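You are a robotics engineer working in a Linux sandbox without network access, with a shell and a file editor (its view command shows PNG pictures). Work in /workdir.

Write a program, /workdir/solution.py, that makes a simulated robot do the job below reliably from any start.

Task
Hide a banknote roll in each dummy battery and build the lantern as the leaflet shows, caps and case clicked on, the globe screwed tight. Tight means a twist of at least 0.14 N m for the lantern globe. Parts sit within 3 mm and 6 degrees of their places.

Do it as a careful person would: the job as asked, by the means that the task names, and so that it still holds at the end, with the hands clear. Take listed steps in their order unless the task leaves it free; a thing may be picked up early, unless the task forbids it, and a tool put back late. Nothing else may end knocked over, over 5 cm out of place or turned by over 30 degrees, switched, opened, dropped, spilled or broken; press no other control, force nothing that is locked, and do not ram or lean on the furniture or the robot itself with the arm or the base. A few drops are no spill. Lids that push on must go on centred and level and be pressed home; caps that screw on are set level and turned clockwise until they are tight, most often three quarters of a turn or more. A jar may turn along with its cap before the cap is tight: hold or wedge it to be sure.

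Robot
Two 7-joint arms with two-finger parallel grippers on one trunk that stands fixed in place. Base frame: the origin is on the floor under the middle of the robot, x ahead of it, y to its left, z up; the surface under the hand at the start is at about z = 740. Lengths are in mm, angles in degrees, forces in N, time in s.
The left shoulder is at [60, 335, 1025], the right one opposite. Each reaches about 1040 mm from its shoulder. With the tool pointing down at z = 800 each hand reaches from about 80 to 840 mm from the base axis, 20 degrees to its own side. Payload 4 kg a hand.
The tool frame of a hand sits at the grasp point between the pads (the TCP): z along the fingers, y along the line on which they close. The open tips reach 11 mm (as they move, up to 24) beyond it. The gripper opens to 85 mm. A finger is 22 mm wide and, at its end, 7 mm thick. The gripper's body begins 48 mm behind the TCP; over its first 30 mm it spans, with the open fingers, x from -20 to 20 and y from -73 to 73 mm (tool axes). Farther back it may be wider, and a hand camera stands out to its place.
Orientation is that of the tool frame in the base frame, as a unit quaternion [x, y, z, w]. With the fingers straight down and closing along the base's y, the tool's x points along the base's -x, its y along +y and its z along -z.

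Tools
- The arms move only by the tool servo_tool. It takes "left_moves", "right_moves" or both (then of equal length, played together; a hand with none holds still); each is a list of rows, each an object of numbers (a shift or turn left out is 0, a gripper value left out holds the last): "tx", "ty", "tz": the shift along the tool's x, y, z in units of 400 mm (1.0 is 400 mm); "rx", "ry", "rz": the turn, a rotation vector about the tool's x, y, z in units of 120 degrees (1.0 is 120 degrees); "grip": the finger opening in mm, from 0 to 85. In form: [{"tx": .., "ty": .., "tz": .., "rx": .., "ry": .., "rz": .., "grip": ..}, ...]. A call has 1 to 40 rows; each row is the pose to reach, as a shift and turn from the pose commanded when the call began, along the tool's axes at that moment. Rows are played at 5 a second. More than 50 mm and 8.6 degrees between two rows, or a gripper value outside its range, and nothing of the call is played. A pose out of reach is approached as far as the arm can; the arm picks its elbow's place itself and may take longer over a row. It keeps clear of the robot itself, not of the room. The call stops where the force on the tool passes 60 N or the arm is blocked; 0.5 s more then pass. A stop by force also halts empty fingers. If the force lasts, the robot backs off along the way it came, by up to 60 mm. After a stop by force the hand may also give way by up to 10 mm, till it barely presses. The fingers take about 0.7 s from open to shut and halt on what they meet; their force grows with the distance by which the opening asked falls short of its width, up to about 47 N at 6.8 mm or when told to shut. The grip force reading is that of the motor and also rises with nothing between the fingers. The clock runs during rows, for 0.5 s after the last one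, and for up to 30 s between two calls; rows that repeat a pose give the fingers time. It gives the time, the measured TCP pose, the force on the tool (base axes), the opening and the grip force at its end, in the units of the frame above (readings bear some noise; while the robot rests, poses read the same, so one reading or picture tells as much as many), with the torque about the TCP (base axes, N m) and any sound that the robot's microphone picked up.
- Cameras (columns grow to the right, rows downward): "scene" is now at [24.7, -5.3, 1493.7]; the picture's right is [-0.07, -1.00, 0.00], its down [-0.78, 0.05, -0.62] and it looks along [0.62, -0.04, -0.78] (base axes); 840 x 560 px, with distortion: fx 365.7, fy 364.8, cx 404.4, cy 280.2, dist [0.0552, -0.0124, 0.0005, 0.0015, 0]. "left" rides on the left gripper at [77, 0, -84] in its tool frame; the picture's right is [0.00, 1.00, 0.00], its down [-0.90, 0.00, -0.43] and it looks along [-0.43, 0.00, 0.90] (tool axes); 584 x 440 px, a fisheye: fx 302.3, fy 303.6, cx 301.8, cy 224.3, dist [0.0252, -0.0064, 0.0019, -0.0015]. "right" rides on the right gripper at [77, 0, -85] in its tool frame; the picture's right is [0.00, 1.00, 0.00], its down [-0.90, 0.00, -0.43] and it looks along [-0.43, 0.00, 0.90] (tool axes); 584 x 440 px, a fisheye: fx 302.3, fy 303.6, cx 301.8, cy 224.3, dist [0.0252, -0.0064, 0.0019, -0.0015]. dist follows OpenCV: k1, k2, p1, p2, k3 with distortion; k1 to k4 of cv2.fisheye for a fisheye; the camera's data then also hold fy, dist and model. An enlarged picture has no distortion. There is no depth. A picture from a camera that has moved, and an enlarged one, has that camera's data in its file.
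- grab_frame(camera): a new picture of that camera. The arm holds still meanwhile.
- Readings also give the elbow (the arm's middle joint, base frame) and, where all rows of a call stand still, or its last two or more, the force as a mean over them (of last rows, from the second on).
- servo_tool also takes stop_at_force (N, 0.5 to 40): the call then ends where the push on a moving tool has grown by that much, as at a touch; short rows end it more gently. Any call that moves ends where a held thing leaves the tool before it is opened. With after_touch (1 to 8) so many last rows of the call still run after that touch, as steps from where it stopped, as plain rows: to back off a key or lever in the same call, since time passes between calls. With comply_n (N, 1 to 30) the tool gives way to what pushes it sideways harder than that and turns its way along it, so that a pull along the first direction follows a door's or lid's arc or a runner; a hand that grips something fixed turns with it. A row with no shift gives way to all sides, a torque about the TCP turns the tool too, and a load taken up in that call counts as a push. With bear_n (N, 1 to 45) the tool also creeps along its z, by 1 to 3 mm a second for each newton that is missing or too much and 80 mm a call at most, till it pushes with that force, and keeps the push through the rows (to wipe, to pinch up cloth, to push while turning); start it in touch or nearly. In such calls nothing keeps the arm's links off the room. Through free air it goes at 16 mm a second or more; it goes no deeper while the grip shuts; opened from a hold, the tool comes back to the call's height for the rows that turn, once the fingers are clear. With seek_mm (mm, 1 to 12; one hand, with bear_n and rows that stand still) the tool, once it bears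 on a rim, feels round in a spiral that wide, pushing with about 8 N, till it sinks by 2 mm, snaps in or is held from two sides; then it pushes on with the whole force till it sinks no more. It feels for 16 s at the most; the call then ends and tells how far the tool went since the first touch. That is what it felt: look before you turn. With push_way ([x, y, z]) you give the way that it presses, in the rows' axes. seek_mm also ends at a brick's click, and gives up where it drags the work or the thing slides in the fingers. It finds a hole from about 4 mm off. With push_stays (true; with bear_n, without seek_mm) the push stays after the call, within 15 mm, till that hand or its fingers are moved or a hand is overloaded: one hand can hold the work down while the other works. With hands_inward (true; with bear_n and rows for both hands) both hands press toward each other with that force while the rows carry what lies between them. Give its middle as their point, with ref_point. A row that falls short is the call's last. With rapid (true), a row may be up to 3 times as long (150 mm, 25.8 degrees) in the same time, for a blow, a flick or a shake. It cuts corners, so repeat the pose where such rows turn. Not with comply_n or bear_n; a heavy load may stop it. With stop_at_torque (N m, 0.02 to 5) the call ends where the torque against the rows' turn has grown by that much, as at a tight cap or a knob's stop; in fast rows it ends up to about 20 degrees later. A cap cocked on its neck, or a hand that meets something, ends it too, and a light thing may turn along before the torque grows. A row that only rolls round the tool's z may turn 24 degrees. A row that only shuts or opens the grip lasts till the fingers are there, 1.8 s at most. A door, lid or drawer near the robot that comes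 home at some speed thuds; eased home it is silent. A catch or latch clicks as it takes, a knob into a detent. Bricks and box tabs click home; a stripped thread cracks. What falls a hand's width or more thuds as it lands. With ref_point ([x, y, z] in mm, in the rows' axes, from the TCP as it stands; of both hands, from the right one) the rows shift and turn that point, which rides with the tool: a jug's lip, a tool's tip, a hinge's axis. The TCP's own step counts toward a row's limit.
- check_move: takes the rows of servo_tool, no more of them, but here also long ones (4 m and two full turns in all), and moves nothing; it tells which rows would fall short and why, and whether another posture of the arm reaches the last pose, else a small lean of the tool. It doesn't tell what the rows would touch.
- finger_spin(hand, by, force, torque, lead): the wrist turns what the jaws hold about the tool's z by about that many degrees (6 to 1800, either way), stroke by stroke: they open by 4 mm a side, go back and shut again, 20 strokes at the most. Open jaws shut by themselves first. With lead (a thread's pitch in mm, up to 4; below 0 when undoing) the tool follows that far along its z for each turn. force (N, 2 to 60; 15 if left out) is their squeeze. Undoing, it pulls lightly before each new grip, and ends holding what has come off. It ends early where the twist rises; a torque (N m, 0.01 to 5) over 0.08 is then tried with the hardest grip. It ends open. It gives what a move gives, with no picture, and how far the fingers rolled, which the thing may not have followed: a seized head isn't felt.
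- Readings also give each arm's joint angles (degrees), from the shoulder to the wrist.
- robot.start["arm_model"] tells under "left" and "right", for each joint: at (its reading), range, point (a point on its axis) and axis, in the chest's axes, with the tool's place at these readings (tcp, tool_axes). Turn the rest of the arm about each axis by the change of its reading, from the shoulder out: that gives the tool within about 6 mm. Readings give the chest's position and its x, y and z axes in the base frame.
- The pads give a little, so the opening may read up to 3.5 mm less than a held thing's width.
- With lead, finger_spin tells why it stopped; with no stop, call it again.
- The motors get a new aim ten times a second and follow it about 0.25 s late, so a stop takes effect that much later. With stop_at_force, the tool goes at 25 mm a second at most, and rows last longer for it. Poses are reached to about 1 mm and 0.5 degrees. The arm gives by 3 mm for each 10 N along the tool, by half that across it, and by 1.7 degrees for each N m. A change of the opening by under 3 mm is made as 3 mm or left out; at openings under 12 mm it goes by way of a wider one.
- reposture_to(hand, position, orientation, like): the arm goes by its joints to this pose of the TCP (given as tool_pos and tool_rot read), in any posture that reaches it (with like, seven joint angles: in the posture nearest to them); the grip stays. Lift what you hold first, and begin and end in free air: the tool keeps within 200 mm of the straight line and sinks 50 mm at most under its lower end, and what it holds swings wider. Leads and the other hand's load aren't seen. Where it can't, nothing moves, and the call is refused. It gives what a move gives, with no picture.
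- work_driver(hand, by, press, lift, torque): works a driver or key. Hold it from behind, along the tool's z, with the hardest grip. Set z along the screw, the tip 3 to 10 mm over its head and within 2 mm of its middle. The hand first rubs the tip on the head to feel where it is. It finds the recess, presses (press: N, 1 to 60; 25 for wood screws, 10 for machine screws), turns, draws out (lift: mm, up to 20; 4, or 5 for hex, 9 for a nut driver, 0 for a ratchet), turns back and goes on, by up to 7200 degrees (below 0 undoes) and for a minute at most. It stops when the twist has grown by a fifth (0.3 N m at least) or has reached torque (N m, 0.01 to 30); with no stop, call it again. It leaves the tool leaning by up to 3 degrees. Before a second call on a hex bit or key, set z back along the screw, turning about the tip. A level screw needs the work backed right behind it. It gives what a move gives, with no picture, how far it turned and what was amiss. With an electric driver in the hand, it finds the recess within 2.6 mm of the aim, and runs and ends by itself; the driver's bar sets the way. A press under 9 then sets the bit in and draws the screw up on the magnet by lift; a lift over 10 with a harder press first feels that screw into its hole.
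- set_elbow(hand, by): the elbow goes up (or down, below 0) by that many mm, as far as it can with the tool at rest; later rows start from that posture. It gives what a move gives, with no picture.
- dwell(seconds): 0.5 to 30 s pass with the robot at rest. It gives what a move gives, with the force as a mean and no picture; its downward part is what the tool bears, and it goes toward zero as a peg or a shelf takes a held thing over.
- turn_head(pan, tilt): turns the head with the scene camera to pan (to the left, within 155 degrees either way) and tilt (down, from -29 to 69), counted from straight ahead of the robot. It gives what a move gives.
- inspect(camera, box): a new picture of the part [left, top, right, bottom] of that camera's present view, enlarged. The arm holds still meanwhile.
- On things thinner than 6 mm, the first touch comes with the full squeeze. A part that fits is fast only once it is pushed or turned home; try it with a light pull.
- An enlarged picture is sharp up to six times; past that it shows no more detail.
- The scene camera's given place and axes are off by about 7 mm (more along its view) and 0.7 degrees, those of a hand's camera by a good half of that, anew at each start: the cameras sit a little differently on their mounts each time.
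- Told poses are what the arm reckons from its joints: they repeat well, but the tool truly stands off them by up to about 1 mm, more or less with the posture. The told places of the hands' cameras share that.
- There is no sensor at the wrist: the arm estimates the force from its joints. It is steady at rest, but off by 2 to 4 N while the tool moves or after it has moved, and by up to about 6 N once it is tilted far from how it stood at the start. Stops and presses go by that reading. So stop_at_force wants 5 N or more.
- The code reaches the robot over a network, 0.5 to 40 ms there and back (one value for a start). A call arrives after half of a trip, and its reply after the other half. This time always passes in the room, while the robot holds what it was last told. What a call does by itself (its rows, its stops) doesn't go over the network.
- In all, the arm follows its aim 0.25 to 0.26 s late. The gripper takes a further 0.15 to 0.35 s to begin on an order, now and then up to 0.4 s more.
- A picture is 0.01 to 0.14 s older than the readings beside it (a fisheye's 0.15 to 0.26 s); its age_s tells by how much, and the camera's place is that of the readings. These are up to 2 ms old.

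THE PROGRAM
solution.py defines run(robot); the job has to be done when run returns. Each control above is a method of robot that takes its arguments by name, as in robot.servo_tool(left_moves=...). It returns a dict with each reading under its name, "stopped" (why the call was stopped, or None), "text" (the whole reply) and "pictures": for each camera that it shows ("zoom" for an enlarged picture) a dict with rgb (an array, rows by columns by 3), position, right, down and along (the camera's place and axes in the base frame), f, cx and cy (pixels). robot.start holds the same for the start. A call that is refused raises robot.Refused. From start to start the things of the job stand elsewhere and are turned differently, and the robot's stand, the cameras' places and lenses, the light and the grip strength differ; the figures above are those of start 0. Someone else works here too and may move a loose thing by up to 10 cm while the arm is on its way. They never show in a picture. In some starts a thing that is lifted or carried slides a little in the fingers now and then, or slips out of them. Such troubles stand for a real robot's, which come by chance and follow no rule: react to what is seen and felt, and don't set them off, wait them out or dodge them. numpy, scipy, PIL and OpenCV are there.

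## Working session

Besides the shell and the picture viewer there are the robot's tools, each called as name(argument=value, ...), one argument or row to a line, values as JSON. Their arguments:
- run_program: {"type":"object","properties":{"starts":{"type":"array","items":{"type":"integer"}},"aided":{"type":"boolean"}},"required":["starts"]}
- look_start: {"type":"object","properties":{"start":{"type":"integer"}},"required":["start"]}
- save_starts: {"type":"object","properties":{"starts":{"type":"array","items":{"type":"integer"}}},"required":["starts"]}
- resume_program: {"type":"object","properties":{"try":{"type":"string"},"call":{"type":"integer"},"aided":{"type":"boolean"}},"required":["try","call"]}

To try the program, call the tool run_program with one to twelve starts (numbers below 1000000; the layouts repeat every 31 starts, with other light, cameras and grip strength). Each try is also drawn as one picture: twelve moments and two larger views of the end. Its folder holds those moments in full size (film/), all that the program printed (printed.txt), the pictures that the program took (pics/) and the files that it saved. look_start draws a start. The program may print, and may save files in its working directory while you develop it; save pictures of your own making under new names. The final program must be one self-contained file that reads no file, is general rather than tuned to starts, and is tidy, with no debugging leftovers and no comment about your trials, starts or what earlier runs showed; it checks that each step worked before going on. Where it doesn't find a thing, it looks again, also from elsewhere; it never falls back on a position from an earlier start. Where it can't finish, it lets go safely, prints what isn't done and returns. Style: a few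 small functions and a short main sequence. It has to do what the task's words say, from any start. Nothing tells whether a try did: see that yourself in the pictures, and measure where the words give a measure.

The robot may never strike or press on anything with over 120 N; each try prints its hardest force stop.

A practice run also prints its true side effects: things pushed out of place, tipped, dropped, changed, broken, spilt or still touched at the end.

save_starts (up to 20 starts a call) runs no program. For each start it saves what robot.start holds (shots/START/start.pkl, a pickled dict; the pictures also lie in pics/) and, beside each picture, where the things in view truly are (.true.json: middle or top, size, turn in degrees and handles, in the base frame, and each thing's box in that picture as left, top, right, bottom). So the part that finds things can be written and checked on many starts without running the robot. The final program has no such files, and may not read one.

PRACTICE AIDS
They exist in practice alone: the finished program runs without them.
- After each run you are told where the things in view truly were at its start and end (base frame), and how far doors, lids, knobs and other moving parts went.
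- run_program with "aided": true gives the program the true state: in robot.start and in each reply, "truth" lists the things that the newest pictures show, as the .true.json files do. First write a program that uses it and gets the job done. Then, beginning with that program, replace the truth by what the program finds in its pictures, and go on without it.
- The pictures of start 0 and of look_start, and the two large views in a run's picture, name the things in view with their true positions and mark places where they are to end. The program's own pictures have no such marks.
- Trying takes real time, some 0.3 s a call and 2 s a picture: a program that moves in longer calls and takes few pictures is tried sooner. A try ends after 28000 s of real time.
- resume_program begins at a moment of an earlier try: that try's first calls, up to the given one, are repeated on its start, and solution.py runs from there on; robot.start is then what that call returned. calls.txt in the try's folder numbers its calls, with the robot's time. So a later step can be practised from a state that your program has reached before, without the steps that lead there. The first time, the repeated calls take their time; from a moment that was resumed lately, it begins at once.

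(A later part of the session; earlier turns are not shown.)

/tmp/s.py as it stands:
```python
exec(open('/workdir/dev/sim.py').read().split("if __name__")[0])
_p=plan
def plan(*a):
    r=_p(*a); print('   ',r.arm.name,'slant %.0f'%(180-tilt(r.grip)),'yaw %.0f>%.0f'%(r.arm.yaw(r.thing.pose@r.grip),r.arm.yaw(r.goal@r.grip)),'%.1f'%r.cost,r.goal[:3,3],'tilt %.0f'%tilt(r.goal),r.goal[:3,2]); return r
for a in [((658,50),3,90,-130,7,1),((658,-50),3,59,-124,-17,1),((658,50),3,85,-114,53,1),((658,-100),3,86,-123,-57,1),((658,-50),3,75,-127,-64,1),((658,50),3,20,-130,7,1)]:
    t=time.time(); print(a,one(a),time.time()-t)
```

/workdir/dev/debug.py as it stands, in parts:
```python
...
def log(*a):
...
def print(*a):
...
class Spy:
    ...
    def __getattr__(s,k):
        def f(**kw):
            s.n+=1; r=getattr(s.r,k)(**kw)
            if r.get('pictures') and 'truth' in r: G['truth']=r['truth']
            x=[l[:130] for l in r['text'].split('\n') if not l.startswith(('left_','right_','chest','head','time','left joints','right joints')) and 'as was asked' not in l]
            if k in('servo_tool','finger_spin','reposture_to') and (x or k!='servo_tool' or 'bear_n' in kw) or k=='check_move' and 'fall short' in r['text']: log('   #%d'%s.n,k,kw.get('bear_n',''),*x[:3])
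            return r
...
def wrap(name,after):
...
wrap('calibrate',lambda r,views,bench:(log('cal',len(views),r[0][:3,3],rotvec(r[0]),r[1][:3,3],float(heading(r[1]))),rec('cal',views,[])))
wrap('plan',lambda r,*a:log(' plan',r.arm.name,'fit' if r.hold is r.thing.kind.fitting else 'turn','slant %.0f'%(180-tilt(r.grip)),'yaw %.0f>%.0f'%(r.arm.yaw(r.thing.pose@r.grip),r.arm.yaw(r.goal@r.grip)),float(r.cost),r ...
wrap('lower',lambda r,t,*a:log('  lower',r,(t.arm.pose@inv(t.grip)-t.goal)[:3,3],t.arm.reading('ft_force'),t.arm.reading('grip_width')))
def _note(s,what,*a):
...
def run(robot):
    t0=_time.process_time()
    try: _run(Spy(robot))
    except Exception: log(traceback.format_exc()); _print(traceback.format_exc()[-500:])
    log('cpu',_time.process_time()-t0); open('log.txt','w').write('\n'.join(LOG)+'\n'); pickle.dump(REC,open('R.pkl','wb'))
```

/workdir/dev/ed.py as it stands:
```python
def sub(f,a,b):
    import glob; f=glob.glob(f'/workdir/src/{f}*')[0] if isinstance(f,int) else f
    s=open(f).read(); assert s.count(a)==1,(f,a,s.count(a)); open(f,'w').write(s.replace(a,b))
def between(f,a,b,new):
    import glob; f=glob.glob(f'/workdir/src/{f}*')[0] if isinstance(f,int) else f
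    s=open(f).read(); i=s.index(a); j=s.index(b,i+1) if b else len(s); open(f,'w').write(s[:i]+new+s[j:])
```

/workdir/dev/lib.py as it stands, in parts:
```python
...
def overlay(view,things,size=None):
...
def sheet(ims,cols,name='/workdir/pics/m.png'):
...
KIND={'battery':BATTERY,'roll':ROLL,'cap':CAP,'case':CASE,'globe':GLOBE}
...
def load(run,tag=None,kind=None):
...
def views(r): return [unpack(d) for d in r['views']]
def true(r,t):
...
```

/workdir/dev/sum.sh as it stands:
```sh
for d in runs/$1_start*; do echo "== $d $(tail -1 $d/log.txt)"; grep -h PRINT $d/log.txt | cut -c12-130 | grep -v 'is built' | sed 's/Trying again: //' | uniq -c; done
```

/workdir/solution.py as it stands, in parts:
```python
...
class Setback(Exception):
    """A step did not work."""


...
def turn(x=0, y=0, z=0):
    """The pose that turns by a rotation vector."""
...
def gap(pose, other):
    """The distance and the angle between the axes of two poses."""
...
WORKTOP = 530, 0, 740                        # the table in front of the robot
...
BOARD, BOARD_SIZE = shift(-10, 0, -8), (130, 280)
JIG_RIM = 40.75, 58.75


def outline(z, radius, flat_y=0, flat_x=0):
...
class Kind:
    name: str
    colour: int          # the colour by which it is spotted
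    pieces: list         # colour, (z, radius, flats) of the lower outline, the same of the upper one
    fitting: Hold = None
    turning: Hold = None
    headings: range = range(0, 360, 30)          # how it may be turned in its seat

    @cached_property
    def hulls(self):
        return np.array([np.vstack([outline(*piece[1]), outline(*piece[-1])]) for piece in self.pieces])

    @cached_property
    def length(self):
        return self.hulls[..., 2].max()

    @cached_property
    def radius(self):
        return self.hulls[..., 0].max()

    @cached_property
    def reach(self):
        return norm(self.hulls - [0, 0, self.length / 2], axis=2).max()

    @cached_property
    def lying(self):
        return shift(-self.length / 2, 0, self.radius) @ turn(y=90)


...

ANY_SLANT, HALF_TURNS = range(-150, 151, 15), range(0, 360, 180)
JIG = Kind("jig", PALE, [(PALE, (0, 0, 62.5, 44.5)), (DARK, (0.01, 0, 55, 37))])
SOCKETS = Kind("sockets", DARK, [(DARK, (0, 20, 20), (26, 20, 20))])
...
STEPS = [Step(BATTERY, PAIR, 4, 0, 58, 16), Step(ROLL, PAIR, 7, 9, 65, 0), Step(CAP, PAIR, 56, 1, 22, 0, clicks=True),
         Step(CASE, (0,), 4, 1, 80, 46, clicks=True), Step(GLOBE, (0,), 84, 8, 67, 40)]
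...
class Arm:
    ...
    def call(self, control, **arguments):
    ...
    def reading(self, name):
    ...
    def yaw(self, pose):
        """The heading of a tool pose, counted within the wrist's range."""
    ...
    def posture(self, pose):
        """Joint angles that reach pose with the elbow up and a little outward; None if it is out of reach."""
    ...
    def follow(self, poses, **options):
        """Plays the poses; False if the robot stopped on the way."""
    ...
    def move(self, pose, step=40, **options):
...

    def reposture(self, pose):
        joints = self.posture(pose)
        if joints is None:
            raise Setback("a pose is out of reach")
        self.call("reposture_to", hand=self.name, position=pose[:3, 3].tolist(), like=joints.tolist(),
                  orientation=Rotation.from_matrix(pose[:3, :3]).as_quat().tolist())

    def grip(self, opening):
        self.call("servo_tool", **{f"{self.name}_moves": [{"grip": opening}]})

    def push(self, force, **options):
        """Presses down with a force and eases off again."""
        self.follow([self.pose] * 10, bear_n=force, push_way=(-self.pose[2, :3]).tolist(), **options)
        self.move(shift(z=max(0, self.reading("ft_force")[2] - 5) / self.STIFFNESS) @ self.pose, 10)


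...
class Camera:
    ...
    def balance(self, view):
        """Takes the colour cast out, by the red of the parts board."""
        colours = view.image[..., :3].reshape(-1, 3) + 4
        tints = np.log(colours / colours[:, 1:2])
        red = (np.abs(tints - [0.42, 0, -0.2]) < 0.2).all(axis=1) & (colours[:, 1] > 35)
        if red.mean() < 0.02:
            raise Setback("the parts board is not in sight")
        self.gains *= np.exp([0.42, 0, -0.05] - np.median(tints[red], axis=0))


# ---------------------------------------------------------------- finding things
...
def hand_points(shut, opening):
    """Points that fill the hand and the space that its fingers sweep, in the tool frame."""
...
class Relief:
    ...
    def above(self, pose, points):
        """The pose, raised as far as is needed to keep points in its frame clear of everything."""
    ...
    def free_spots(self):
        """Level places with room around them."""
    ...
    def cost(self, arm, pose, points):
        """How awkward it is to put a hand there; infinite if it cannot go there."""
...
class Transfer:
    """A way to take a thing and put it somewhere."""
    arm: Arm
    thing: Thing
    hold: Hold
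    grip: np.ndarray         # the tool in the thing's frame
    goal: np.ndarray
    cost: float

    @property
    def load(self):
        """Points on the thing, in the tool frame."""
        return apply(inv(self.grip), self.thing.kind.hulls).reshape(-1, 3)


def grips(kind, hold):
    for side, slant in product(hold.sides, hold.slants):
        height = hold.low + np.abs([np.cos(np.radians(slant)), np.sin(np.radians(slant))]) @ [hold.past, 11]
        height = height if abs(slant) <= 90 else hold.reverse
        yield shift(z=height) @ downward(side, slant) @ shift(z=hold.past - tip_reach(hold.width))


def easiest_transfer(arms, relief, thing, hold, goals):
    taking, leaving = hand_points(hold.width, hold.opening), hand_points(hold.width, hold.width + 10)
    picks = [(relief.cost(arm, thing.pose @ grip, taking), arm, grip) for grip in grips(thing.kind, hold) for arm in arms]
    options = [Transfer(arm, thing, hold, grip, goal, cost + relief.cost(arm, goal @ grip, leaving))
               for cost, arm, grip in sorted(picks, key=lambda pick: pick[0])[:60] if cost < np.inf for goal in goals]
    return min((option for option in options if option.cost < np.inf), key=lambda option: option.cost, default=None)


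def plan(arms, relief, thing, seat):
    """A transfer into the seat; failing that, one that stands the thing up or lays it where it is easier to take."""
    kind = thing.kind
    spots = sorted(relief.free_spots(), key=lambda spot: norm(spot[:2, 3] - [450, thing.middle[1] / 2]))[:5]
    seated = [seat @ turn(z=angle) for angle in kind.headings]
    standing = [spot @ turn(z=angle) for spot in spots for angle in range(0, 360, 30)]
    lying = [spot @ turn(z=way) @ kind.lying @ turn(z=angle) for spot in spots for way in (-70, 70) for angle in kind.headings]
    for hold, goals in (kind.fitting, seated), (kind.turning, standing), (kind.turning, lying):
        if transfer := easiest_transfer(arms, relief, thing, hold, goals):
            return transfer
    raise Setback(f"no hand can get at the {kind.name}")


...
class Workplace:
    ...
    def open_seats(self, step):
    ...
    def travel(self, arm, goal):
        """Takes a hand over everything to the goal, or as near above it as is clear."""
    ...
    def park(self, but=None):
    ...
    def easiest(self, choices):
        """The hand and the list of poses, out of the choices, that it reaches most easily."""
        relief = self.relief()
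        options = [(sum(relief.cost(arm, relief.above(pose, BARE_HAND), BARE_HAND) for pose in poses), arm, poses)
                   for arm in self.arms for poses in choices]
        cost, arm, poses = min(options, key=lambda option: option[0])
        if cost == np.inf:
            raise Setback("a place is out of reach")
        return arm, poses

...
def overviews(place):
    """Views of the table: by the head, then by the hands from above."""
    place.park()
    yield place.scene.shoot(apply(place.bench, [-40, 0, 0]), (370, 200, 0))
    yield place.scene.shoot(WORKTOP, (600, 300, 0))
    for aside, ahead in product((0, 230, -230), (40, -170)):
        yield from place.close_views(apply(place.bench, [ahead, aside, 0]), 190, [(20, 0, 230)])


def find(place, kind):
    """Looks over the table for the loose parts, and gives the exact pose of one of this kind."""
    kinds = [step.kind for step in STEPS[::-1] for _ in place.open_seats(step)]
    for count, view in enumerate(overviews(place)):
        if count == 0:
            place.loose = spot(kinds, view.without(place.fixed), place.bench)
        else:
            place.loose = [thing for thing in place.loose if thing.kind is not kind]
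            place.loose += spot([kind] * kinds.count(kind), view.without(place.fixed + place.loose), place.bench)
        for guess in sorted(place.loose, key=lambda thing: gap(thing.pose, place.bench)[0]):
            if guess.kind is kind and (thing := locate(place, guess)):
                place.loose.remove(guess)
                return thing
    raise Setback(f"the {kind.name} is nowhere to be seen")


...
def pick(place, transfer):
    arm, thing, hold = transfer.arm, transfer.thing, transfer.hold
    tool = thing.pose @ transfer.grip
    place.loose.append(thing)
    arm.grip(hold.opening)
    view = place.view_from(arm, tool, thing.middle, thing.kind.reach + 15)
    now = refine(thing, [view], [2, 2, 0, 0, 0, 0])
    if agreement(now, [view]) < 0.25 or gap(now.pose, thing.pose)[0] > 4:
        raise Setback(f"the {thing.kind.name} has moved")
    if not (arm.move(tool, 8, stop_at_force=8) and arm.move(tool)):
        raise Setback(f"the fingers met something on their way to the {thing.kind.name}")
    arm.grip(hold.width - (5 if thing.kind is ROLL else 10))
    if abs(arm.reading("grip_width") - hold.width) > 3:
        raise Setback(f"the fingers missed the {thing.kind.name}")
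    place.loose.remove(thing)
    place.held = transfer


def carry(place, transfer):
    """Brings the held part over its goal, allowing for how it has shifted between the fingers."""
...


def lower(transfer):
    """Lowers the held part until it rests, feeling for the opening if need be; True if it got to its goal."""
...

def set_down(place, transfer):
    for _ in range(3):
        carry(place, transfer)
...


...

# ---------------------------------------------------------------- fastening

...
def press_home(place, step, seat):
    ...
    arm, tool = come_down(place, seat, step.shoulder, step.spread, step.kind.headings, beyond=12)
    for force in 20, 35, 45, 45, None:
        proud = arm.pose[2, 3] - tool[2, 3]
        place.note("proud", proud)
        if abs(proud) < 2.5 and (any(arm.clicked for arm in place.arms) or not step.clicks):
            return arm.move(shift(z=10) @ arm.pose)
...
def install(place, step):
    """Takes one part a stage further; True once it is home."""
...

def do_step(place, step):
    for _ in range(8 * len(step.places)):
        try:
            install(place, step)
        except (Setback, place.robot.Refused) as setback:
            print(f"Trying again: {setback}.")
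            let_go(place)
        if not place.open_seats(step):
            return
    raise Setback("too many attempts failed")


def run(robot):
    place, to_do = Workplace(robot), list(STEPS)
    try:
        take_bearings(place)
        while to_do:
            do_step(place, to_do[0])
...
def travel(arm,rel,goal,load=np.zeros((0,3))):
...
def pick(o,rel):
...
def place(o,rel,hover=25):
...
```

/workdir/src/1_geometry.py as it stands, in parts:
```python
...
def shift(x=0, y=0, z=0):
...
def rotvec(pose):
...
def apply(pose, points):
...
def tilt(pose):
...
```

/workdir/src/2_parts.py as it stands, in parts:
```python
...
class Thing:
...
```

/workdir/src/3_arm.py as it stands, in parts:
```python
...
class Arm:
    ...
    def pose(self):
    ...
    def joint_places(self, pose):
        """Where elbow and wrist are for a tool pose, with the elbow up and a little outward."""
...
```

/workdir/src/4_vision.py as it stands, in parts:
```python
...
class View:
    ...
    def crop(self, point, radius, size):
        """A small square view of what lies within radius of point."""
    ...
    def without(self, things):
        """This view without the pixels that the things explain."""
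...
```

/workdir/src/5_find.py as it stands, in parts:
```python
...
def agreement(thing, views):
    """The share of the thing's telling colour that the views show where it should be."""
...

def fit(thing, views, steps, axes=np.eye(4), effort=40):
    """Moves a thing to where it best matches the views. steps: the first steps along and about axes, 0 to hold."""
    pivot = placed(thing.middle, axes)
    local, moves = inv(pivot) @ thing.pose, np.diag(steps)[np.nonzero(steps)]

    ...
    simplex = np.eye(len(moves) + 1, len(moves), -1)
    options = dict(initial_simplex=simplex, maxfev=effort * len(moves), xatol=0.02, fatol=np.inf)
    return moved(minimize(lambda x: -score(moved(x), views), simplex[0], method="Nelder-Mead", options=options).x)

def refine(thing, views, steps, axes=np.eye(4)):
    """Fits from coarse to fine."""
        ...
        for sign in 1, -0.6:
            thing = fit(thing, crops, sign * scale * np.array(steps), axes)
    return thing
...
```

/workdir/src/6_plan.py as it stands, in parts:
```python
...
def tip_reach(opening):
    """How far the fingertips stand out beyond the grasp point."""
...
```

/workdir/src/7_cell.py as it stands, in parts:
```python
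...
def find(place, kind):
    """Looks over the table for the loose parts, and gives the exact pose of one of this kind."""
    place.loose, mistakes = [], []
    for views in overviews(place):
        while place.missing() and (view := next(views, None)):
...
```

```bash
cd /workdir && python3 - <<'E'
exec(open('dev/ed.py').read())
between(5,'def fit(','    local, moves','''def fit(thing, views, steps, pivot=None):
    """Moves a thing to where it best matches the views. steps: the first shifts and turns to try; 0 holds an axis."""
    pivot = shift(*thing.middle) if pivot is None else pivot
''')
sub(5,'maxfev=effort *','maxfev=40 *')
sub(5,'def refine(thing, views, steps, axes=np.eye(4)):','def refine(thing, views, steps, pivot=None):')
sub(5,'np.array(steps), axes)','np.array(steps), pivot)')
E
cat > /tmp/t.py <<'E'
exec(open('/workdir/dev/lib.py').read())
from multiprocessing import Pool
cv2.setNumThreads(1)
P=[r for r in load('019*','hand') if 180-tilt(inv(r['tool'])@r['T'][0].pose)<32]
def one(i):
    r=P[i]; e=r['T'][0]; T=r['tool']; V=views(r); h=e.kind.fitting; pv=T@shift(z=tip_reach(h.width)-h.past)
    t=refine(e,V,[0,0,3,0,5,0],pv); q=true(r,e); D=inv(pv)@t.pose@inv(e.pose)@pv
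    d=lambda m:(apply(inv(T),m)-apply(inv(T),e.middle))[::2]
    return e.kind.name[-4:],np.r_[D[2,3],rotvec(D)[1],d(t.middle),d(q['centre']),min(q['tilt'],180-q['tilt']),agreement(t,V)],overlay(V[0].crop(t.middle,t.kind.reach+8,260),[t])
R=Pool(2).map(one,range(len(P))); ims=[]
for k in sorted({r[0] for r in R}):
    A=np.array([r[1] for r in R if r[0]==k]); ok=(A[:,6]<2)&(np.abs(A[:,5])<2.2)
    print(k,len(A),'z,rot mean',A[ok,:2].mean(0),'std',A[ok,:2].std(0),'max',np.abs(A[ok,:2]).max(0),'agree',A[:,7].min()); print(A[~ok].round(1))
    ims.append([r[2] for r in R if r[0]==k][1])
sheet(ims,5)
E
python3 /tmp/t.py
```

```text
cap 16 z,rot mean [-0.17  3.02] std [0.96 1.94] max [1.95 7.14] agree 0.53085587894945
[[ 0.4  2.1  0.2  0.4 -0.6  2.7  3.   0.9]
 [-0.4  3.5  0.3 -0.3 -0.4  0.7  3.   0.9]
 [ 2.7  0.9  0.1  2.7  2.   0.2  2.   1. ]
 [ 0.   1.9  0.2 -0.  -0.5  2.4  3.   0.9]
 [-1.7 -1.2 -0.2 -1.8  0.6  0.6  2.   0.9]]
case 12 z,rot mean [ 2.2  -0.12] std [0.77 1.79] max [3.93 2.6 ] agree 0.7361800728235683
[[ 6.7  0.5 -0.   6.7  0.7  4.9  1.   0.9]
 [ 7.1  2.1  0.2  7.1  0.1  4.5  1.   1. ]
 [ 6.6  1.5  0.2  6.6  0.6  4.5  1.   1. ]]
lobe 3 z,rot mean [0.02 2.1 ] std [1.03 0.85] max [1.41 3.23] agree 0.9338139070644339
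[]
roll 16 z,rot mean [ 0.7  -0.96] std [0.93 0.45] max [1.86 1.59] agree 0.6214635403246586
[[ 1.1  8.9  4.   1.5  4.8 -1.2 10.   0.6]]
tery 16 z,rot mean [ 1.71 11.15] std [1.03 3.27] max [ 3.2  14.62] agree 0.7536559888579387
[]
```

View /workdir/pics/m.png

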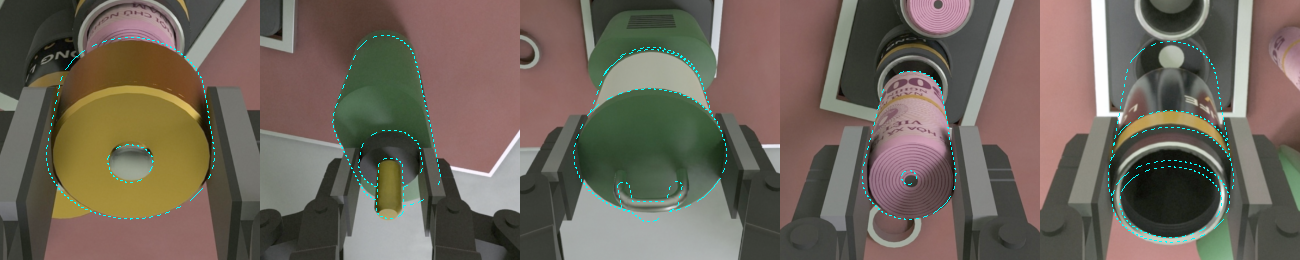

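```bash
cd /workdir && python3 - <<'E'
exec(open('dev/ed.py').read())
sub('/tmp/t.py',"V=views(r);","B=r['bench']; k=[s.kind for s in STEPS].index(e.kind); V=[views(r)[0].without([Thing(JIG,B),Thing(SOCKETS,B)]+[Thing(s.kind,B@shift(0,p,s.home)) for s in STEPS[:k] for p in s.places])];")
E
python3 /tmp/t.py | grep mean
```

```text
cap 16 z,rot mean [0.57 7.82] std [ 2.28 11.16] max [ 7.09 42.71] agree 0.6313062883557823
case 12 z,rot mean [2.7  1.73] std [0.59 3.86] max [3.93 9.15] agree 0.7361800728235683
lobe 3 z,rot mean [0.13 2.67] std [1.12 1.12] max [1.5  3.55] agree 0.8311635750421585
roll 16 z,rot mean [0.67 5.59] std [0.91 3.02] max [1.87 8.85] agree 0.5556123318003747
tery 16 z,rot mean [ 1.74 10.75] std [1.07 4.41] max [ 3.85 16.45] agree 0.5398347988276045
```

```bash
cd /workdir && python3 - <<'E'
exec(open('dev/ed.py').read())
between(5,'def fit(','    local, moves','''def fit(thing, views, steps):
    """Moves a thing to where it best matches the views. steps: the first shifts and turns to try; 0 holds an axis."""
    pivot = shift(*thing.middle)
''')
sub(5,'def refine(thing, views, steps, pivot=None):','def refine(thing, views, steps):')
sub(5,'np.array(steps), pivot)','np.array(steps))')
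sub(1,'''    """A step did not work."""
''','''    """Something did not work."""


class Impasse(Setback):
    """A part cannot be found or reached."""
''')
sub(6,'raise Setback(f"no hand','raise Impasse(f"no hand')
sub(7,'raise Setback(f"the {kind.name} is nowhere','raise Impasse(f"the {kind.name} is nowhere')
sub(7,'raise Setback("a place is out','raise Impasse("a place is out')
sub(7,'''by the hands from above."""
    place.park()
''','''by the hands from above."""
''')
sub(7,'''    place.loose, mistakes = [], []
''','''    place.park()
    place.loose, mistakes = [], []
''')
between(3,'    def reposture','    def grip','''    def reposture(self, pose):
        self.call("reposture_to", hand=self.name, position=pose[:3, 3].tolist(), like=self.posture(pose).tolist(),
                  orientation=Rotation.from_matrix(pose[:3, :3]).as_quat().tolist())

''')
between(3,'        self.follow([self.pose] * 10','        self.move(shift(z=max','''        self.follow([self.pose] * 10, bear_n=min(force, 45), push_way=(-self.pose[2, :3]).tolist(), **options)
        if force > 45:
            self.move(shift(z=(45 - force) / self.STIFFNESS) @ self.pose, 2)
''')
between(6,'def plan(',None,'''def resting_poses(kind, spots):
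    """The ways to stand a part on the spots, and the ways to lay it there."""
    lying = [turn(z=way) @ kind.lying @ turn(z=angle) for way in (-70, 70) for angle in kind.headings]
    return [[spot @ pose for spot in spots for pose in poses] for poses in ([turn(z=a) for a in ANY_HEADING], lying)]


def plan(arms, relief, thing, seat):
    """A transfer into the seat; failing that, one that stands the thing up or lays it where it is easier to take."""
    def into_seat(pose):
        return easiest_transfer(arms, relief, Thing(kind, pose), kind.fitting, [seat @ turn(z=a) for a in kind.headings])

    kind = thing.kind
    if transfer := into_seat(thing.pose):
        return transfer
    spots = list(islice(filter(into_seat, relief.free_spots((thing.middle + seat[:3, 3]) / 2)), 5))
    for goals in resting_poses(kind, spots):
        if transfer := easiest_transfer(arms, relief, thing, kind.turning, goals):
            return transfer
    raise Impasse(f"no hand can get at the {kind.name}")

''')
sub(2,"JIG_RIM = 40.75, 58.75\n","JIG_RIM = 40.75, 58.75\nANY_SLANT, ANY_HEADING, HALF_TURNS = range(-150, 151, 15), range(0, 360, 30), range(0, 360, 180)\n")
sub(2,"ANY_SLANT, HALF_TURNS = range(-150, 151, 15), range(0, 360, 180)\n","")
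sub(2,"headings: range = range(0, 360, 30)          #","headings: range = ANY_HEADING                #")
between(8,'def carry','# ---------------------------------------------------------------- fastening','''def lower(arm, tool):
    """Lowers the held part until it rests, feeling for the opening if need be; gives by how much it stayed high."""
    arm.move(shift(z=-5) @ tool, 3, stop_at_force=7)
    if arm.pose[2, 3] - tool[2, 3] > 1.5:
        arm.push(10)
    if arm.pose[2, 3] - tool[2, 3] > 4:
        arm.push(15, seek_mm=6)
    return arm.pose[2, 3] - tool[2, 3]


def release(place):
    transfer, place.held = place.held, None
    place.loose.append(Thing(transfer.thing.kind, transfer.arm.pose @ inv(transfer.grip)))
    transfer.arm.grip(transfer.hold.width + 10)


def set_down(place, goal):
    transfer = place.held
    place.travel(transfer.arm, goal @ transfer.grip)
    if not transfer.gripped:
        raise Setback(f"the {transfer.thing.kind.name} has slipped out")
    if lower(transfer.arm, goal @ transfer.grip) > 8:
        raise Setback(f"the {transfer.thing.kind.name} does not go down")
    release(place)


def let_go(place):
    """Puts down what a hand still holds, on a free spot if it can, and lifts the hands."""
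    if (transfer := place.held) and transfer.gripped:
        arm, relief = transfer.arm, place.relief()
        standing, lying = resting_poses(transfer.thing.kind, relief.free_spots(arm.pose[:3, 3])[:5])
        try:
            set_down(place, min(standing + lying, key=lambda goal: relief.cost(arm, goal @ transfer.grip, transfer.hold.leaving)))
        except (Setback, place.robot.Refused):
            if transfer.gripped:
                arm.move(shift(z=WORKTOP[2] - arm.pose[2, 3]) @ arm.pose, 4, stop_at_force=7)
    if place.held:
        release(place)
    for arm in place.arms:
        if gap(arm.pose, arm.home)[0] > 20:
            arm.grip(min(85, arm.reading("grip_width") + 10))
            arm.move(shift(z=80) @ arm.pose)


''')
sub(8,'''    if abs(arm.reading("grip_width") - hold.width) > 3:
''','''    if not transfer.gripped:
''')
sub(8,"set_down(place, transfer)\n","set_down(place, transfer.goal)\n")
sub(8,"transfer.hold.leaving","hand_points(transfer.hold.width, transfer.hold.width + 10)")
sub(8,"20, 35, 45, 45, None","20, 35, 45, 53, None")
sub(8,'''        place.note("proud", proud)
''','')
between(8,'def do_step','def run','''def do_step(place, step):
    impasses = 0
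    for _ in range(40):
        try:
            install(place, step)
        except (Setback, place.robot.Refused) as setback:
            impasses += isinstance(setback, Impasse)
            if impasses == 3:
                raise
            print(f"Trying again: {setback}.")
            let_go(place)
        if not place.open_seats(step):
            return
    raise Setback("too many attempts failed")


''')
sub(6,'''.reshape(-1, 3)


def grips''','''.reshape(-1, 3)

    @property
    def gripped(self):
        return abs(self.arm.reading("grip_width") - self.hold.width) < 3.5


def grips''')
f='dev/debug.py'
between(f,"wrap('lower'","_init=","""wrap('lower',lambda r,arm,tool:log('  lower',(arm.pose-tool)[:3,3],arm.reading('ft_force'),arm.reading('grip_width')))
_push=Arm.push
def _p(s,force,**k): _push(s,force,**k); log('   pushed',force,'z',s.pose[2,3],'f',s.reading('ft_force')[2])
Arm.push=_p
wrap('come_down',lambda r,*a,**k:log('  came down',(r[0].pose-r[1])[:3,3],'aim',r[1][2,3]))
_call=Arm.call; ELB=[]
def _c(s,c,**k): _call(s,c,**k); ELB.append((s.side,s.pose,s.reading('elbow'),s.reading('joint angles'),s.joint_places(s.pose)))
Arm.call=_c
""")
sub(f,"pickle.dump(REC,open('R.pkl','wb'))","pickle.dump(REC,open('R.pkl','wb')); pickle.dump(ELB,open('E.pkl','wb'))")
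sub(f,"(x or k!='servo_tool' or 'bear_n' in kw)","(x or k!='servo_tool')")
E
cat src/*.py dev/debug.py > solution.py; python3 -m pyflakes solution.py 2>/dev/null | head; python3 /tmp/s.py
```

```text
    right slant 100 yaw 367>290 3.6 [418.16  44.5  763.5 ] tilt 90 [ 0.34 -0.94  0.  ]
    right slant 50 yaw 110>300 1.6 [578. -70. 748.] tilt 0 [0. 0. 1.]
    left slant 0 yaw 210>90 0.8 [658.  50. 761.] tilt 0 [0. 0. 1.]
((658, 50), 3, 90, -130, 7, 1) 3 6.605527877807617
    right slant 90 yaw 343>90 3.2 [ 658. -270.  748.] tilt 0 [0. 0. 1.]
    right slant 0 yaw 180>270 0.7 [658. -50. 761.] tilt 0 [0. 0. 1.]
((658, -50), 3, 59, -124, -17, 1) 2 2.4913721084594727
    left slant 90 yaw 233>75 3.6 [438.  70. 740.] tilt 0 [0. 0. 1.]
    left slant 0 yaw 180>90 0.7 [658.  50. 761.] tilt 0 [0. 0. 1.]
((658, 50), 3, 85, -114, 53, 1) 2 2.392547607421875
    right slant 80 yaw 303>105 2.3 [ 438. -160.  740.] tilt 0 [0. 0. 1.]
    right slant 0 yaw 180>270 0.7 [ 658. -100.  761.] tilt 0 [0. 0. 1.]
((658, -100), 3, 86, -123, -57, 1) 2 2.0189945697784424
    right slant 70 yaw 296>75 2.1 [ 658. -270.  748.] tilt 0 [0. 0. 1.]
    right slant 0 yaw 150>270 0.7 [658. -50. 761.] tilt 0 [0. 0. 1.]
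((658, -50), 3, 75, -127, -64, 1) 2 2.5853328704833984
    right slant 90 yaw 187>300 2.9 [438.  70. 740.] tilt 0 [0. 0. 1.]
    left slant 0 yaw 210>90 0.8 [658.  50. 761.] tilt 0 [0. 0. 1.]
((658, 50), 3, 20, -130, 7, 1) 2 2.708099365234375
```

```bash
cd /workdir && python3 - <<'E'
exec(open('dev/ed.py').read())
between(6,'def easiest_transfer','def resting_poses','''def easiest_transfer(arms, relief, thing, hold, goals):
    """The least awkward way to take the thing to one of the goals, if there is any."""
    taking, leaving = hand_points(hold.width, hold.opening), hand_points(hold.width, hold.width + 10)
    picks = [(relief.cost(arm, thing.pose @ grip, taking), arm, grip) for grip in grips(hold) for arm in arms]
    picks = sorted((pick for pick in picks if pick[0] < np.inf), key=lambda pick: pick[0])
    best, least = None, np.inf
    for (cost, arm, grip), goal in product(picks[:60], goals):
        cost += abs(arm.yaw(goal @ grip) - arm.yaw(thing.pose @ grip)) / 400 + gap(thing.pose, goal)[0] / 600
        if cost < least and (cost := cost + relief.cost(arm, goal @ grip, leaving)) < least:
            best, least = Transfer(arm, thing, hold, grip, goal), cost
    return best


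''')
sub(6,'def grips(kind, hold)','def grips(hold)')
sub(6,'    cost: float\n','')
sub('dev/debug.py',"float(r.cost),","")
E
cat src/*.py dev/debug.py > solution.py; python3 /tmp/s.py | grep '^(('
```

```text
Traceback (most recent call last):
  File "/tmp/s.py", line 6, in <module>
    t=time.time(); print(a,one(a),time.time()-t)
                           ~~~^^^
  File "<string>", line 22, in one
  File "/tmp/s.py", line 4, in plan
    r=_p(*a); print('   ',r.arm.name,'slant %.0f'%(180-tilt(r.grip)),'yaw %.0f>%.0f'%(r.arm.yaw(r.thing.pose@r.grip),r.arm.yaw(r.goal@r.grip)),'%.1f'%r.cost,r.goal[:3,3],'tilt %.0f'%tilt(r.goal),r.goal[:3,2]); return r
                                                                                                                                                      ^^^^^^
AttributeError: 'Transfer' object has no attribute 'cost'
```

run_program(
  starts=[0,1,2,6,7,8],
  aided=true,
)

```text
start 0: the program ran to its end; ended at 905 s after 496 calls; force stops 0; side effects: none; picture: runs/025_start0/film.png
truly, at the start (base frame, mm): dummy battery middle [608.0, -81.0, 777.0], turned 168.0 degrees; pink banknote roll middle [727.0, 34.0, 780.0], turned -28.0 degrees; dummy battery middle [730.0, 96.0, 777.0], turned -22.0 degrees; pink banknote roll middle [723.0, 194.0, 780.0], turned 87.0 degrees; battery cap middle [503.0, 94.0, 755.0], turned 64.0 degrees; battery cap middle [721.0, 299.0, 759.0], turned 12.0 degrees; lantern case middle [743.0, -64.0, 771.0], turned 143.0 degrees; lantern globe middle [629.0, -200.0, 776.0], turned -76.0 degrees; lantern foot middle [658.0, 50.0, 765.0], turned -90.0 degrees; red parts board middle [648.0, 50.0, 748.0], turned -90.0 degrees
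truly, at the end (base frame, mm): dummy battery middle [657.0, 31.0, 789.0], turned 161.0 degrees; pink banknote roll middle [658.0, 32.0, 795.0], turned -39.0 degrees; dummy battery middle [658.0, 70.0, 789.0], turned -25.0 degrees; pink banknote roll middle [658.0, 69.0, 795.0], turned 85.0 degrees; battery cap middle [658.0, 70.0, 823.0], turned 119.0 degrees; battery cap middle [657.0, 31.0, 823.0], turned 2.0 degrees; lantern case middle [658.0, 50.0, 818.0], turned -91.0 degrees; lantern globe middle [658.0, 50.0, 884.0], turned 89.0 degrees
The lantern is built.

start 1: the program ran to its end; ended at 964 s after 536 calls; force stops 0; side effects: none; picture: runs/025_start1/film.png
truly, at the start (base frame, mm): dummy battery middle [732.0, 126.0, 777.0], turned -143.0 degrees; pink banknote roll middle [631.0, -174.0, 780.0], turned 41.0 degrees; dummy battery middle [624.0, 44.0, 777.0], turned -106.0 degrees; pink banknote roll middle [753.0, -83.0, 780.0], turned -134.0 degrees; battery cap middle [546.0, 215.0, 759.0], turned -29.0 degrees; battery cap middle [718.0, 241.0, 756.0], turned -87.0 degrees; lantern case middle [717.0, -174.0, 771.0], turned 73.0 degrees; lantern globe middle [523.0, -33.0, 775.0], turned 145.0 degrees; lantern foot middle [658.0, -50.0, 765.0], turned -90.0 degrees; red parts board middle [648.0, -50.0, 748.0], turned -90.0 degrees
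truly, at the end (base frame, mm): dummy battery middle [658.0, -69.0, 789.0], turned -169.0 degrees; pink banknote roll middle [657.0, -30.0, 795.0], turned 122.0 degrees; dummy battery middle [657.0, -30.0, 789.0], turned -116.0 degrees; pink banknote roll middle [658.0, -69.0, 795.0], turned -137.0 degrees; battery cap middle [658.0, -69.0, 823.0], turned -27.0 degrees; battery cap middle [657.0, -30.0, 823.0], turned -73.0 degrees; lantern case middle [658.0, -50.0, 818.0], turned -89.0 degrees; lantern globe middle [658.0, -50.0, 884.0], turned 90.0 degrees
The lantern is built.

start 2: the program ran to its end; ended at 998 s after 569 calls; force stops 0; side effects: none; picture: runs/025_start2/film.png
truly, at the start (base frame, mm): dummy battery middle [709.0, 34.0, 777.0], turned 158.0 degrees; pink banknote roll middle [590.0, -292.0, 780.0], turned -154.0 degrees; dummy battery middle [708.0, -72.0, 777.0], turned -60.0 degrees; pink banknote roll middle [686.0, -17.0, 780.0], turned -111.0 degrees; battery cap middle [533.0, 187.0, 757.0], turned -3.0 degrees; battery cap middle [499.0, -103.0, 759.0], turned 89.0 degrees; lantern case middle [555.0, -225.0, 771.0], turned 4.0 degrees; lantern globe middle [487.0, -39.0, 776.0], turned 8.0 degrees; lantern foot middle [608.0, -100.0, 765.0], turned -90.0 degrees; red parts board middle [598.0, -100.0, 748.0], turned -90.0 degrees
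truly, at the end (base frame, mm): dummy battery middle [608.0, -119.0, 789.0], turned -175.0 degrees; pink banknote roll middle [608.0, -119.0, 795.0], turned -155.0 degrees; dummy battery middle [607.0, -80.0, 789.0], turned -62.0 degrees; pink banknote roll middle [607.0, -80.0, 795.0], turned -114.0 degrees; battery cap middle [607.0, -80.0, 823.0], turned 157.0 degrees; battery cap middle [608.0, -119.0, 823.0], turned 92.0 degrees; lantern case middle [608.0, -100.0, 818.0], turned 90.0 degrees; lantern globe middle [608.0, -100.0, 884.0], turned -90.0 degrees
The lantern is built.

start 6: the program ran to its end; ended at 443 s after 259 calls; force stops 0; side effects: none; picture: runs/025_start6/film.png
truly, at the start (base frame, mm): dummy battery middle [741.0, 68.0, 777.0], turned 59.0 degrees; pink banknote roll middle [760.0, -111.0, 780.0], turned -117.0 degrees; dummy battery middle [682.0, 53.0, 777.0], turned 148.0 degrees; pink banknote roll middle [666.0, 123.0, 780.0], turned -72.0 degrees; battery cap middle [648.0, 206.0, 759.0], turned 113.0 degrees; battery cap middle [509.0, 148.0, 756.0], turned -111.0 degrees; lantern case middle [638.0, -163.0, 771.0], turned 112.0 degrees; lantern globe middle [581.0, -284.0, 776.0], turned 8.0 degrees; lantern foot middle [658.0, -50.0, 765.0], turned -90.0 degrees; red parts board middle [648.0, -50.0, 748.0], turned -90.0 degrees
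truly, at the end (base frame, mm): dummy battery middle [658.0, -69.0, 789.0], turned 28.0 degrees; pink banknote roll middle [658.0, -69.0, 795.0], turned -131.0 degrees; dummy battery middle [659.0, -31.0, 789.0], turned 140.0 degrees; pink banknote roll middle [790.0, 61.0, 752.0], turned 2.0 degrees; battery cap middle [648.0, 206.0, 759.0], turned 113.0 degrees; battery cap middle [509.0, 148.0, 756.0], turned -111.0 degrees; lantern case middle [638.0, -163.0, 771.0], turned 112.0 degrees; lantern globe middle [579.0, -271.0, 776.0], turned 93.0 degrees; lantern leaflet middle [906.0, -41.0, 873.0], turned -86.0 degrees; lantern foot middle [658.0, -50.0, 765.0], turned -91.0 degrees; red parts board middle [648.0, -50.0, 748.0], turned -90.0 degrees
Stopped: no hand can get at the banknote roll. Not fitted: banknote roll, cap, case, globe.

start 7: the program ran to its end; ended at 948 s after 500 calls; force stops 0; side effects: none; picture: runs/025_start7/film.png
truly, at the start (base frame, mm): dummy battery middle [608.0, 75.0, 777.0], turned -94.0 degrees; pink banknote roll middle [660.0, 40.0, 780.0], turned 31.0 degrees; dummy battery middle [718.0, 150.0, 777.0], turned -90.0 degrees; pink banknote roll middle [756.0, 70.0, 780.0], turned 163.0 degrees; battery cap middle [721.0, 244.0, 755.0], turned -19.0 degrees; battery cap middle [581.0, 242.0, 755.0], turned -94.0 degrees; lantern case middle [727.0, -257.0, 771.0], turned -65.0 degrees; lantern globe middle [532.0, -127.0, 775.0], turned 91.0 degrees; lantern foot middle [658.0, -50.0, 765.0], turned -90.0 degrees; red parts board middle [648.0, -50.0, 748.0], turned -90.0 degrees
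truly, at the end (base frame, mm): dummy battery middle [658.0, -70.0, 789.0], turned -95.0 degrees; pink banknote roll middle [657.0, -31.0, 795.0], turned 30.0 degrees; dummy battery middle [658.0, -31.0, 789.0], turned -95.0 degrees; pink banknote roll middle [657.0, -70.0, 795.0], turned 160.0 degrees; battery cap middle [658.0, -31.0, 823.0], turned -28.0 degrees; battery cap middle [658.0, -70.0, 823.0], turned 136.0 degrees; lantern case middle [658.0, -50.0, 818.0], turned -90.0 degrees; lantern globe middle [658.0, -50.0, 884.0], turned 92.0 degrees
The lantern is built.

start 8: the program ran to its end; ended at 807 s after 445 calls; force stops 0; side effects: none; picture: runs/025_start8/film.png
truly, at the start (base frame, mm): dummy battery middle [667.0, -122.0, 777.0], turned 88.0 degrees; pink banknote roll middle [587.0, -87.0, 780.0], turned 43.0 degrees; dummy battery middle [578.0, 89.0, 777.0], turned -84.0 degrees; pink banknote roll middle [704.0, 14.0, 780.0], turned 160.0 degrees; battery cap middle [487.0, 240.0, 759.0], turned -128.0 degrees; battery cap middle [603.0, 258.0, 759.0], turned -76.0 degrees; lantern case middle [655.0, -195.0, 771.0], turned -170.0 degrees; lantern globe middle [496.0, -224.0, 776.0], turned 43.0 degrees; lantern foot middle [608.0, 0.0, 765.0], turned -90.0 degrees; red parts board middle [598.0, 0.0, 748.0], turned -90.0 degrees; lantern leaflet middle [876.0, -26.0, 873.0], turned -90.0 degrees
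truly, at the end (base frame, mm): dummy battery middle [608.0, -20.0, 789.0], turned 114.0 degrees; pink banknote roll middle [608.0, -19.0, 795.0], turned 41.0 degrees; dummy battery middle [608.0, 19.0, 789.0], turned -82.0 degrees; pink banknote roll middle [608.0, 20.0, 795.0], turned 154.0 degrees; battery cap middle [608.0, -20.0, 823.0], turned -136.0 degrees; battery cap middle [608.0, 19.0, 823.0], turned -80.0 degrees; lantern case middle [608.0, 0.0, 818.0], turned -89.0 degrees; lantern globe middle [608.0, 0.0, 884.0], turned -91.0 degrees
The lantern is built.
```

```bash
cd /workdir && sh dev/sum.sh 025; tail -22 runs/025_start6/log.txt | cut -c1-190; cat > dev/elb.py <<'E'
import pickle,glob,sys,numpy as np
np.set_printoptions(precision=0,suppress=True,linewidth=170)
for f in sorted(glob.glob(f'runs/{sys.argv[1]}*/E.pkl')):
    E=pickle.load(open(f,'rb'))[4:]; o=f[5:-6]
    for s in 1,-1:
        A=np.array([[e[2][1]*s,e[4][0,1]*s,e[4][1,1]*s,*np.abs(e[3])] for e in E if e[0]==s]); d=A[:,0]-A[:,1]
        o+=' | elbow %.0f wrist %.0f dev %.0f..%.0f q %s'%(A[:,0].max(),A[:,2].max(),d.min(),d.max(),A[:,3:].max(0)[::2])
    print(o)
E
python3 dev/elb.py 025
```

```text
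== runs/025_start0  905 cpu 102.98
      2 the fingers met something on their way to the case.
== runs/025_start1  964 cpu 113.95
      1 a hand has no way to its goal.
      1 the globe has moved.
== runs/025_start2  998 cpu 118.84
      1 the fingers missed the cap.
      1 stopped in row 13 (right hand): the held thing left the tool; the commanded pose is now the measured one.
      1 stopped in row 5 (right hand): the held thing left the tool; the commanded pose is now the measured one.
== runs/025_start6  443 cpu 87.02
      1 stopped in row 10 (left hand): the held thing left the tool; the commanded pose is now the measured one.
      2 no hand can get at the banknote roll.
      1 Stopped: no hand can get at the banknote roll. Not fitted: banknote roll, cap, case, globe.
== runs/025_start7  948 cpu 107.37
      1 the battery has moved.
      1 stopped in row 15 (left hand): the arm was blocked (upper arm on something outside); the commanded pose i
== runs/025_start8  807 cpu 89.58
 202   lower [ 0.6 -0.   0.7] [0.5, 0.4, 2.2] 34.00
 220   came down [ 0.5 -0.  -0.1] aim 842.33
 228 spot #140 6 of 6 []
 250  measure banknote roll [ 759.4 -110.5  780.6] tilt 0 ERR [-0.6  0.5  0.6]/0 y-117 h9 agree 0.89
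 250  plan right fit slant 10 yaw 204>195 [657.5 -69.4 772. ] tilt 0
 271   lower [ 0.1  0.1 -3.1] [-0.5, -0.8, 1.5] 24.10
 280   came down [ 0.6 -0.1 -0.6] aim 852.16
 288 spot #176 5 of 5 []
 310  measure banknote roll [665.8 122.6 780.6] tilt 0 ERR [-0.2 -0.4  0.6]/0 y-72 h3 agree 0.88
 310  plan left fit slant 10 yaw 108>105 [657.5 -30.2 772. ] tilt 0
 323    #199 servo_tool  stopped in row 10 (left hand): the held thing left the tool; the commanded pose is now the measured one
 326 PRINT Trying again: stopped in row 10 (left hand): the held thing left the tool; the commanded pose is now the measured one.
 336 spot #206 5 of 5 ['banknote roll[779.   60.1 760. ] tilt 90 ERR [-11.   -0.9   8. ]/90 y2']
 358  measure banknote roll [789.7  60.8 752. ] tilt 90 ERR [-0.3 -0.2  0. ]/90 y2 h-88 agree 0.79
 358 PRINT Trying again: no hand can get at the banknote roll.
 374 spot #225 5 of 5 ['banknote roll[779.2  60.4 760. ] tilt 90 ERR [-10.8  -0.6   8. ]/90 y2']
 396  measure banknote roll [789.1  60.4 752. ] tilt 90 ERR [-0.9 -0.6  0. ]/90 y2 h-87 agree 0.78
 396 PRINT Trying again: no hand can get at the banknote roll.
 411 spot #244 5 of 5 ['banknote roll[779.8  60.1 760. ] tilt 90 ERR [-10.2  -0.9   8. ]/90 y2']
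 433  measure banknote roll [789.6  60.3 752. ] tilt 90 ERR [-0.4 -0.7  0. ]/90 y2 h92 agree 0.79
 443 PRINT Stopped: no hand can get at the banknote roll. Not fitted: banknote roll, cap, case, globe.
 443 cpu 87.02
025_start0 | elbow 422 wrist 376 dev -100..59 q [ 49.  55.  50. 104.] | elbow 632 wrist 402 dev -46..165 q [53. 83. 72. 99.]
025_start1 | elbow 503 wrist 399 dev -39..81 q [36. 52. 46. 73.] | elbow 603 wrist 578 dev -59..142 q [ 61.  80.  85. 110.]
025_start2 | elbow 390 wrist 332 dev -52..110 q [ 47.  64.  92. 100.] | elbow 642 wrist 486 dev -113..141 q [ 47.  71.  72. 160.]
025_start6 | elbow 375 wrist 332 dev -38..48 q [38. 52. 50. 78.] | elbow 393 wrist 331 dev -44..61 q [ 40.  55.  50. 100.]
025_start7 | elbow 528 wrist 381 dev -36..99 q [ 45.  61.  49. 103.] | elbow 605 wrist 493 dev -57..129 q [ 48.  78.  49. 103.]
025_start8 | elbow 435 wrist 334 dev -64..76 q [ 38.  56.  49. 163.] | elbow 518 wrist 499 dev -134..61 q [ 56.  55. 116. 123.]
```

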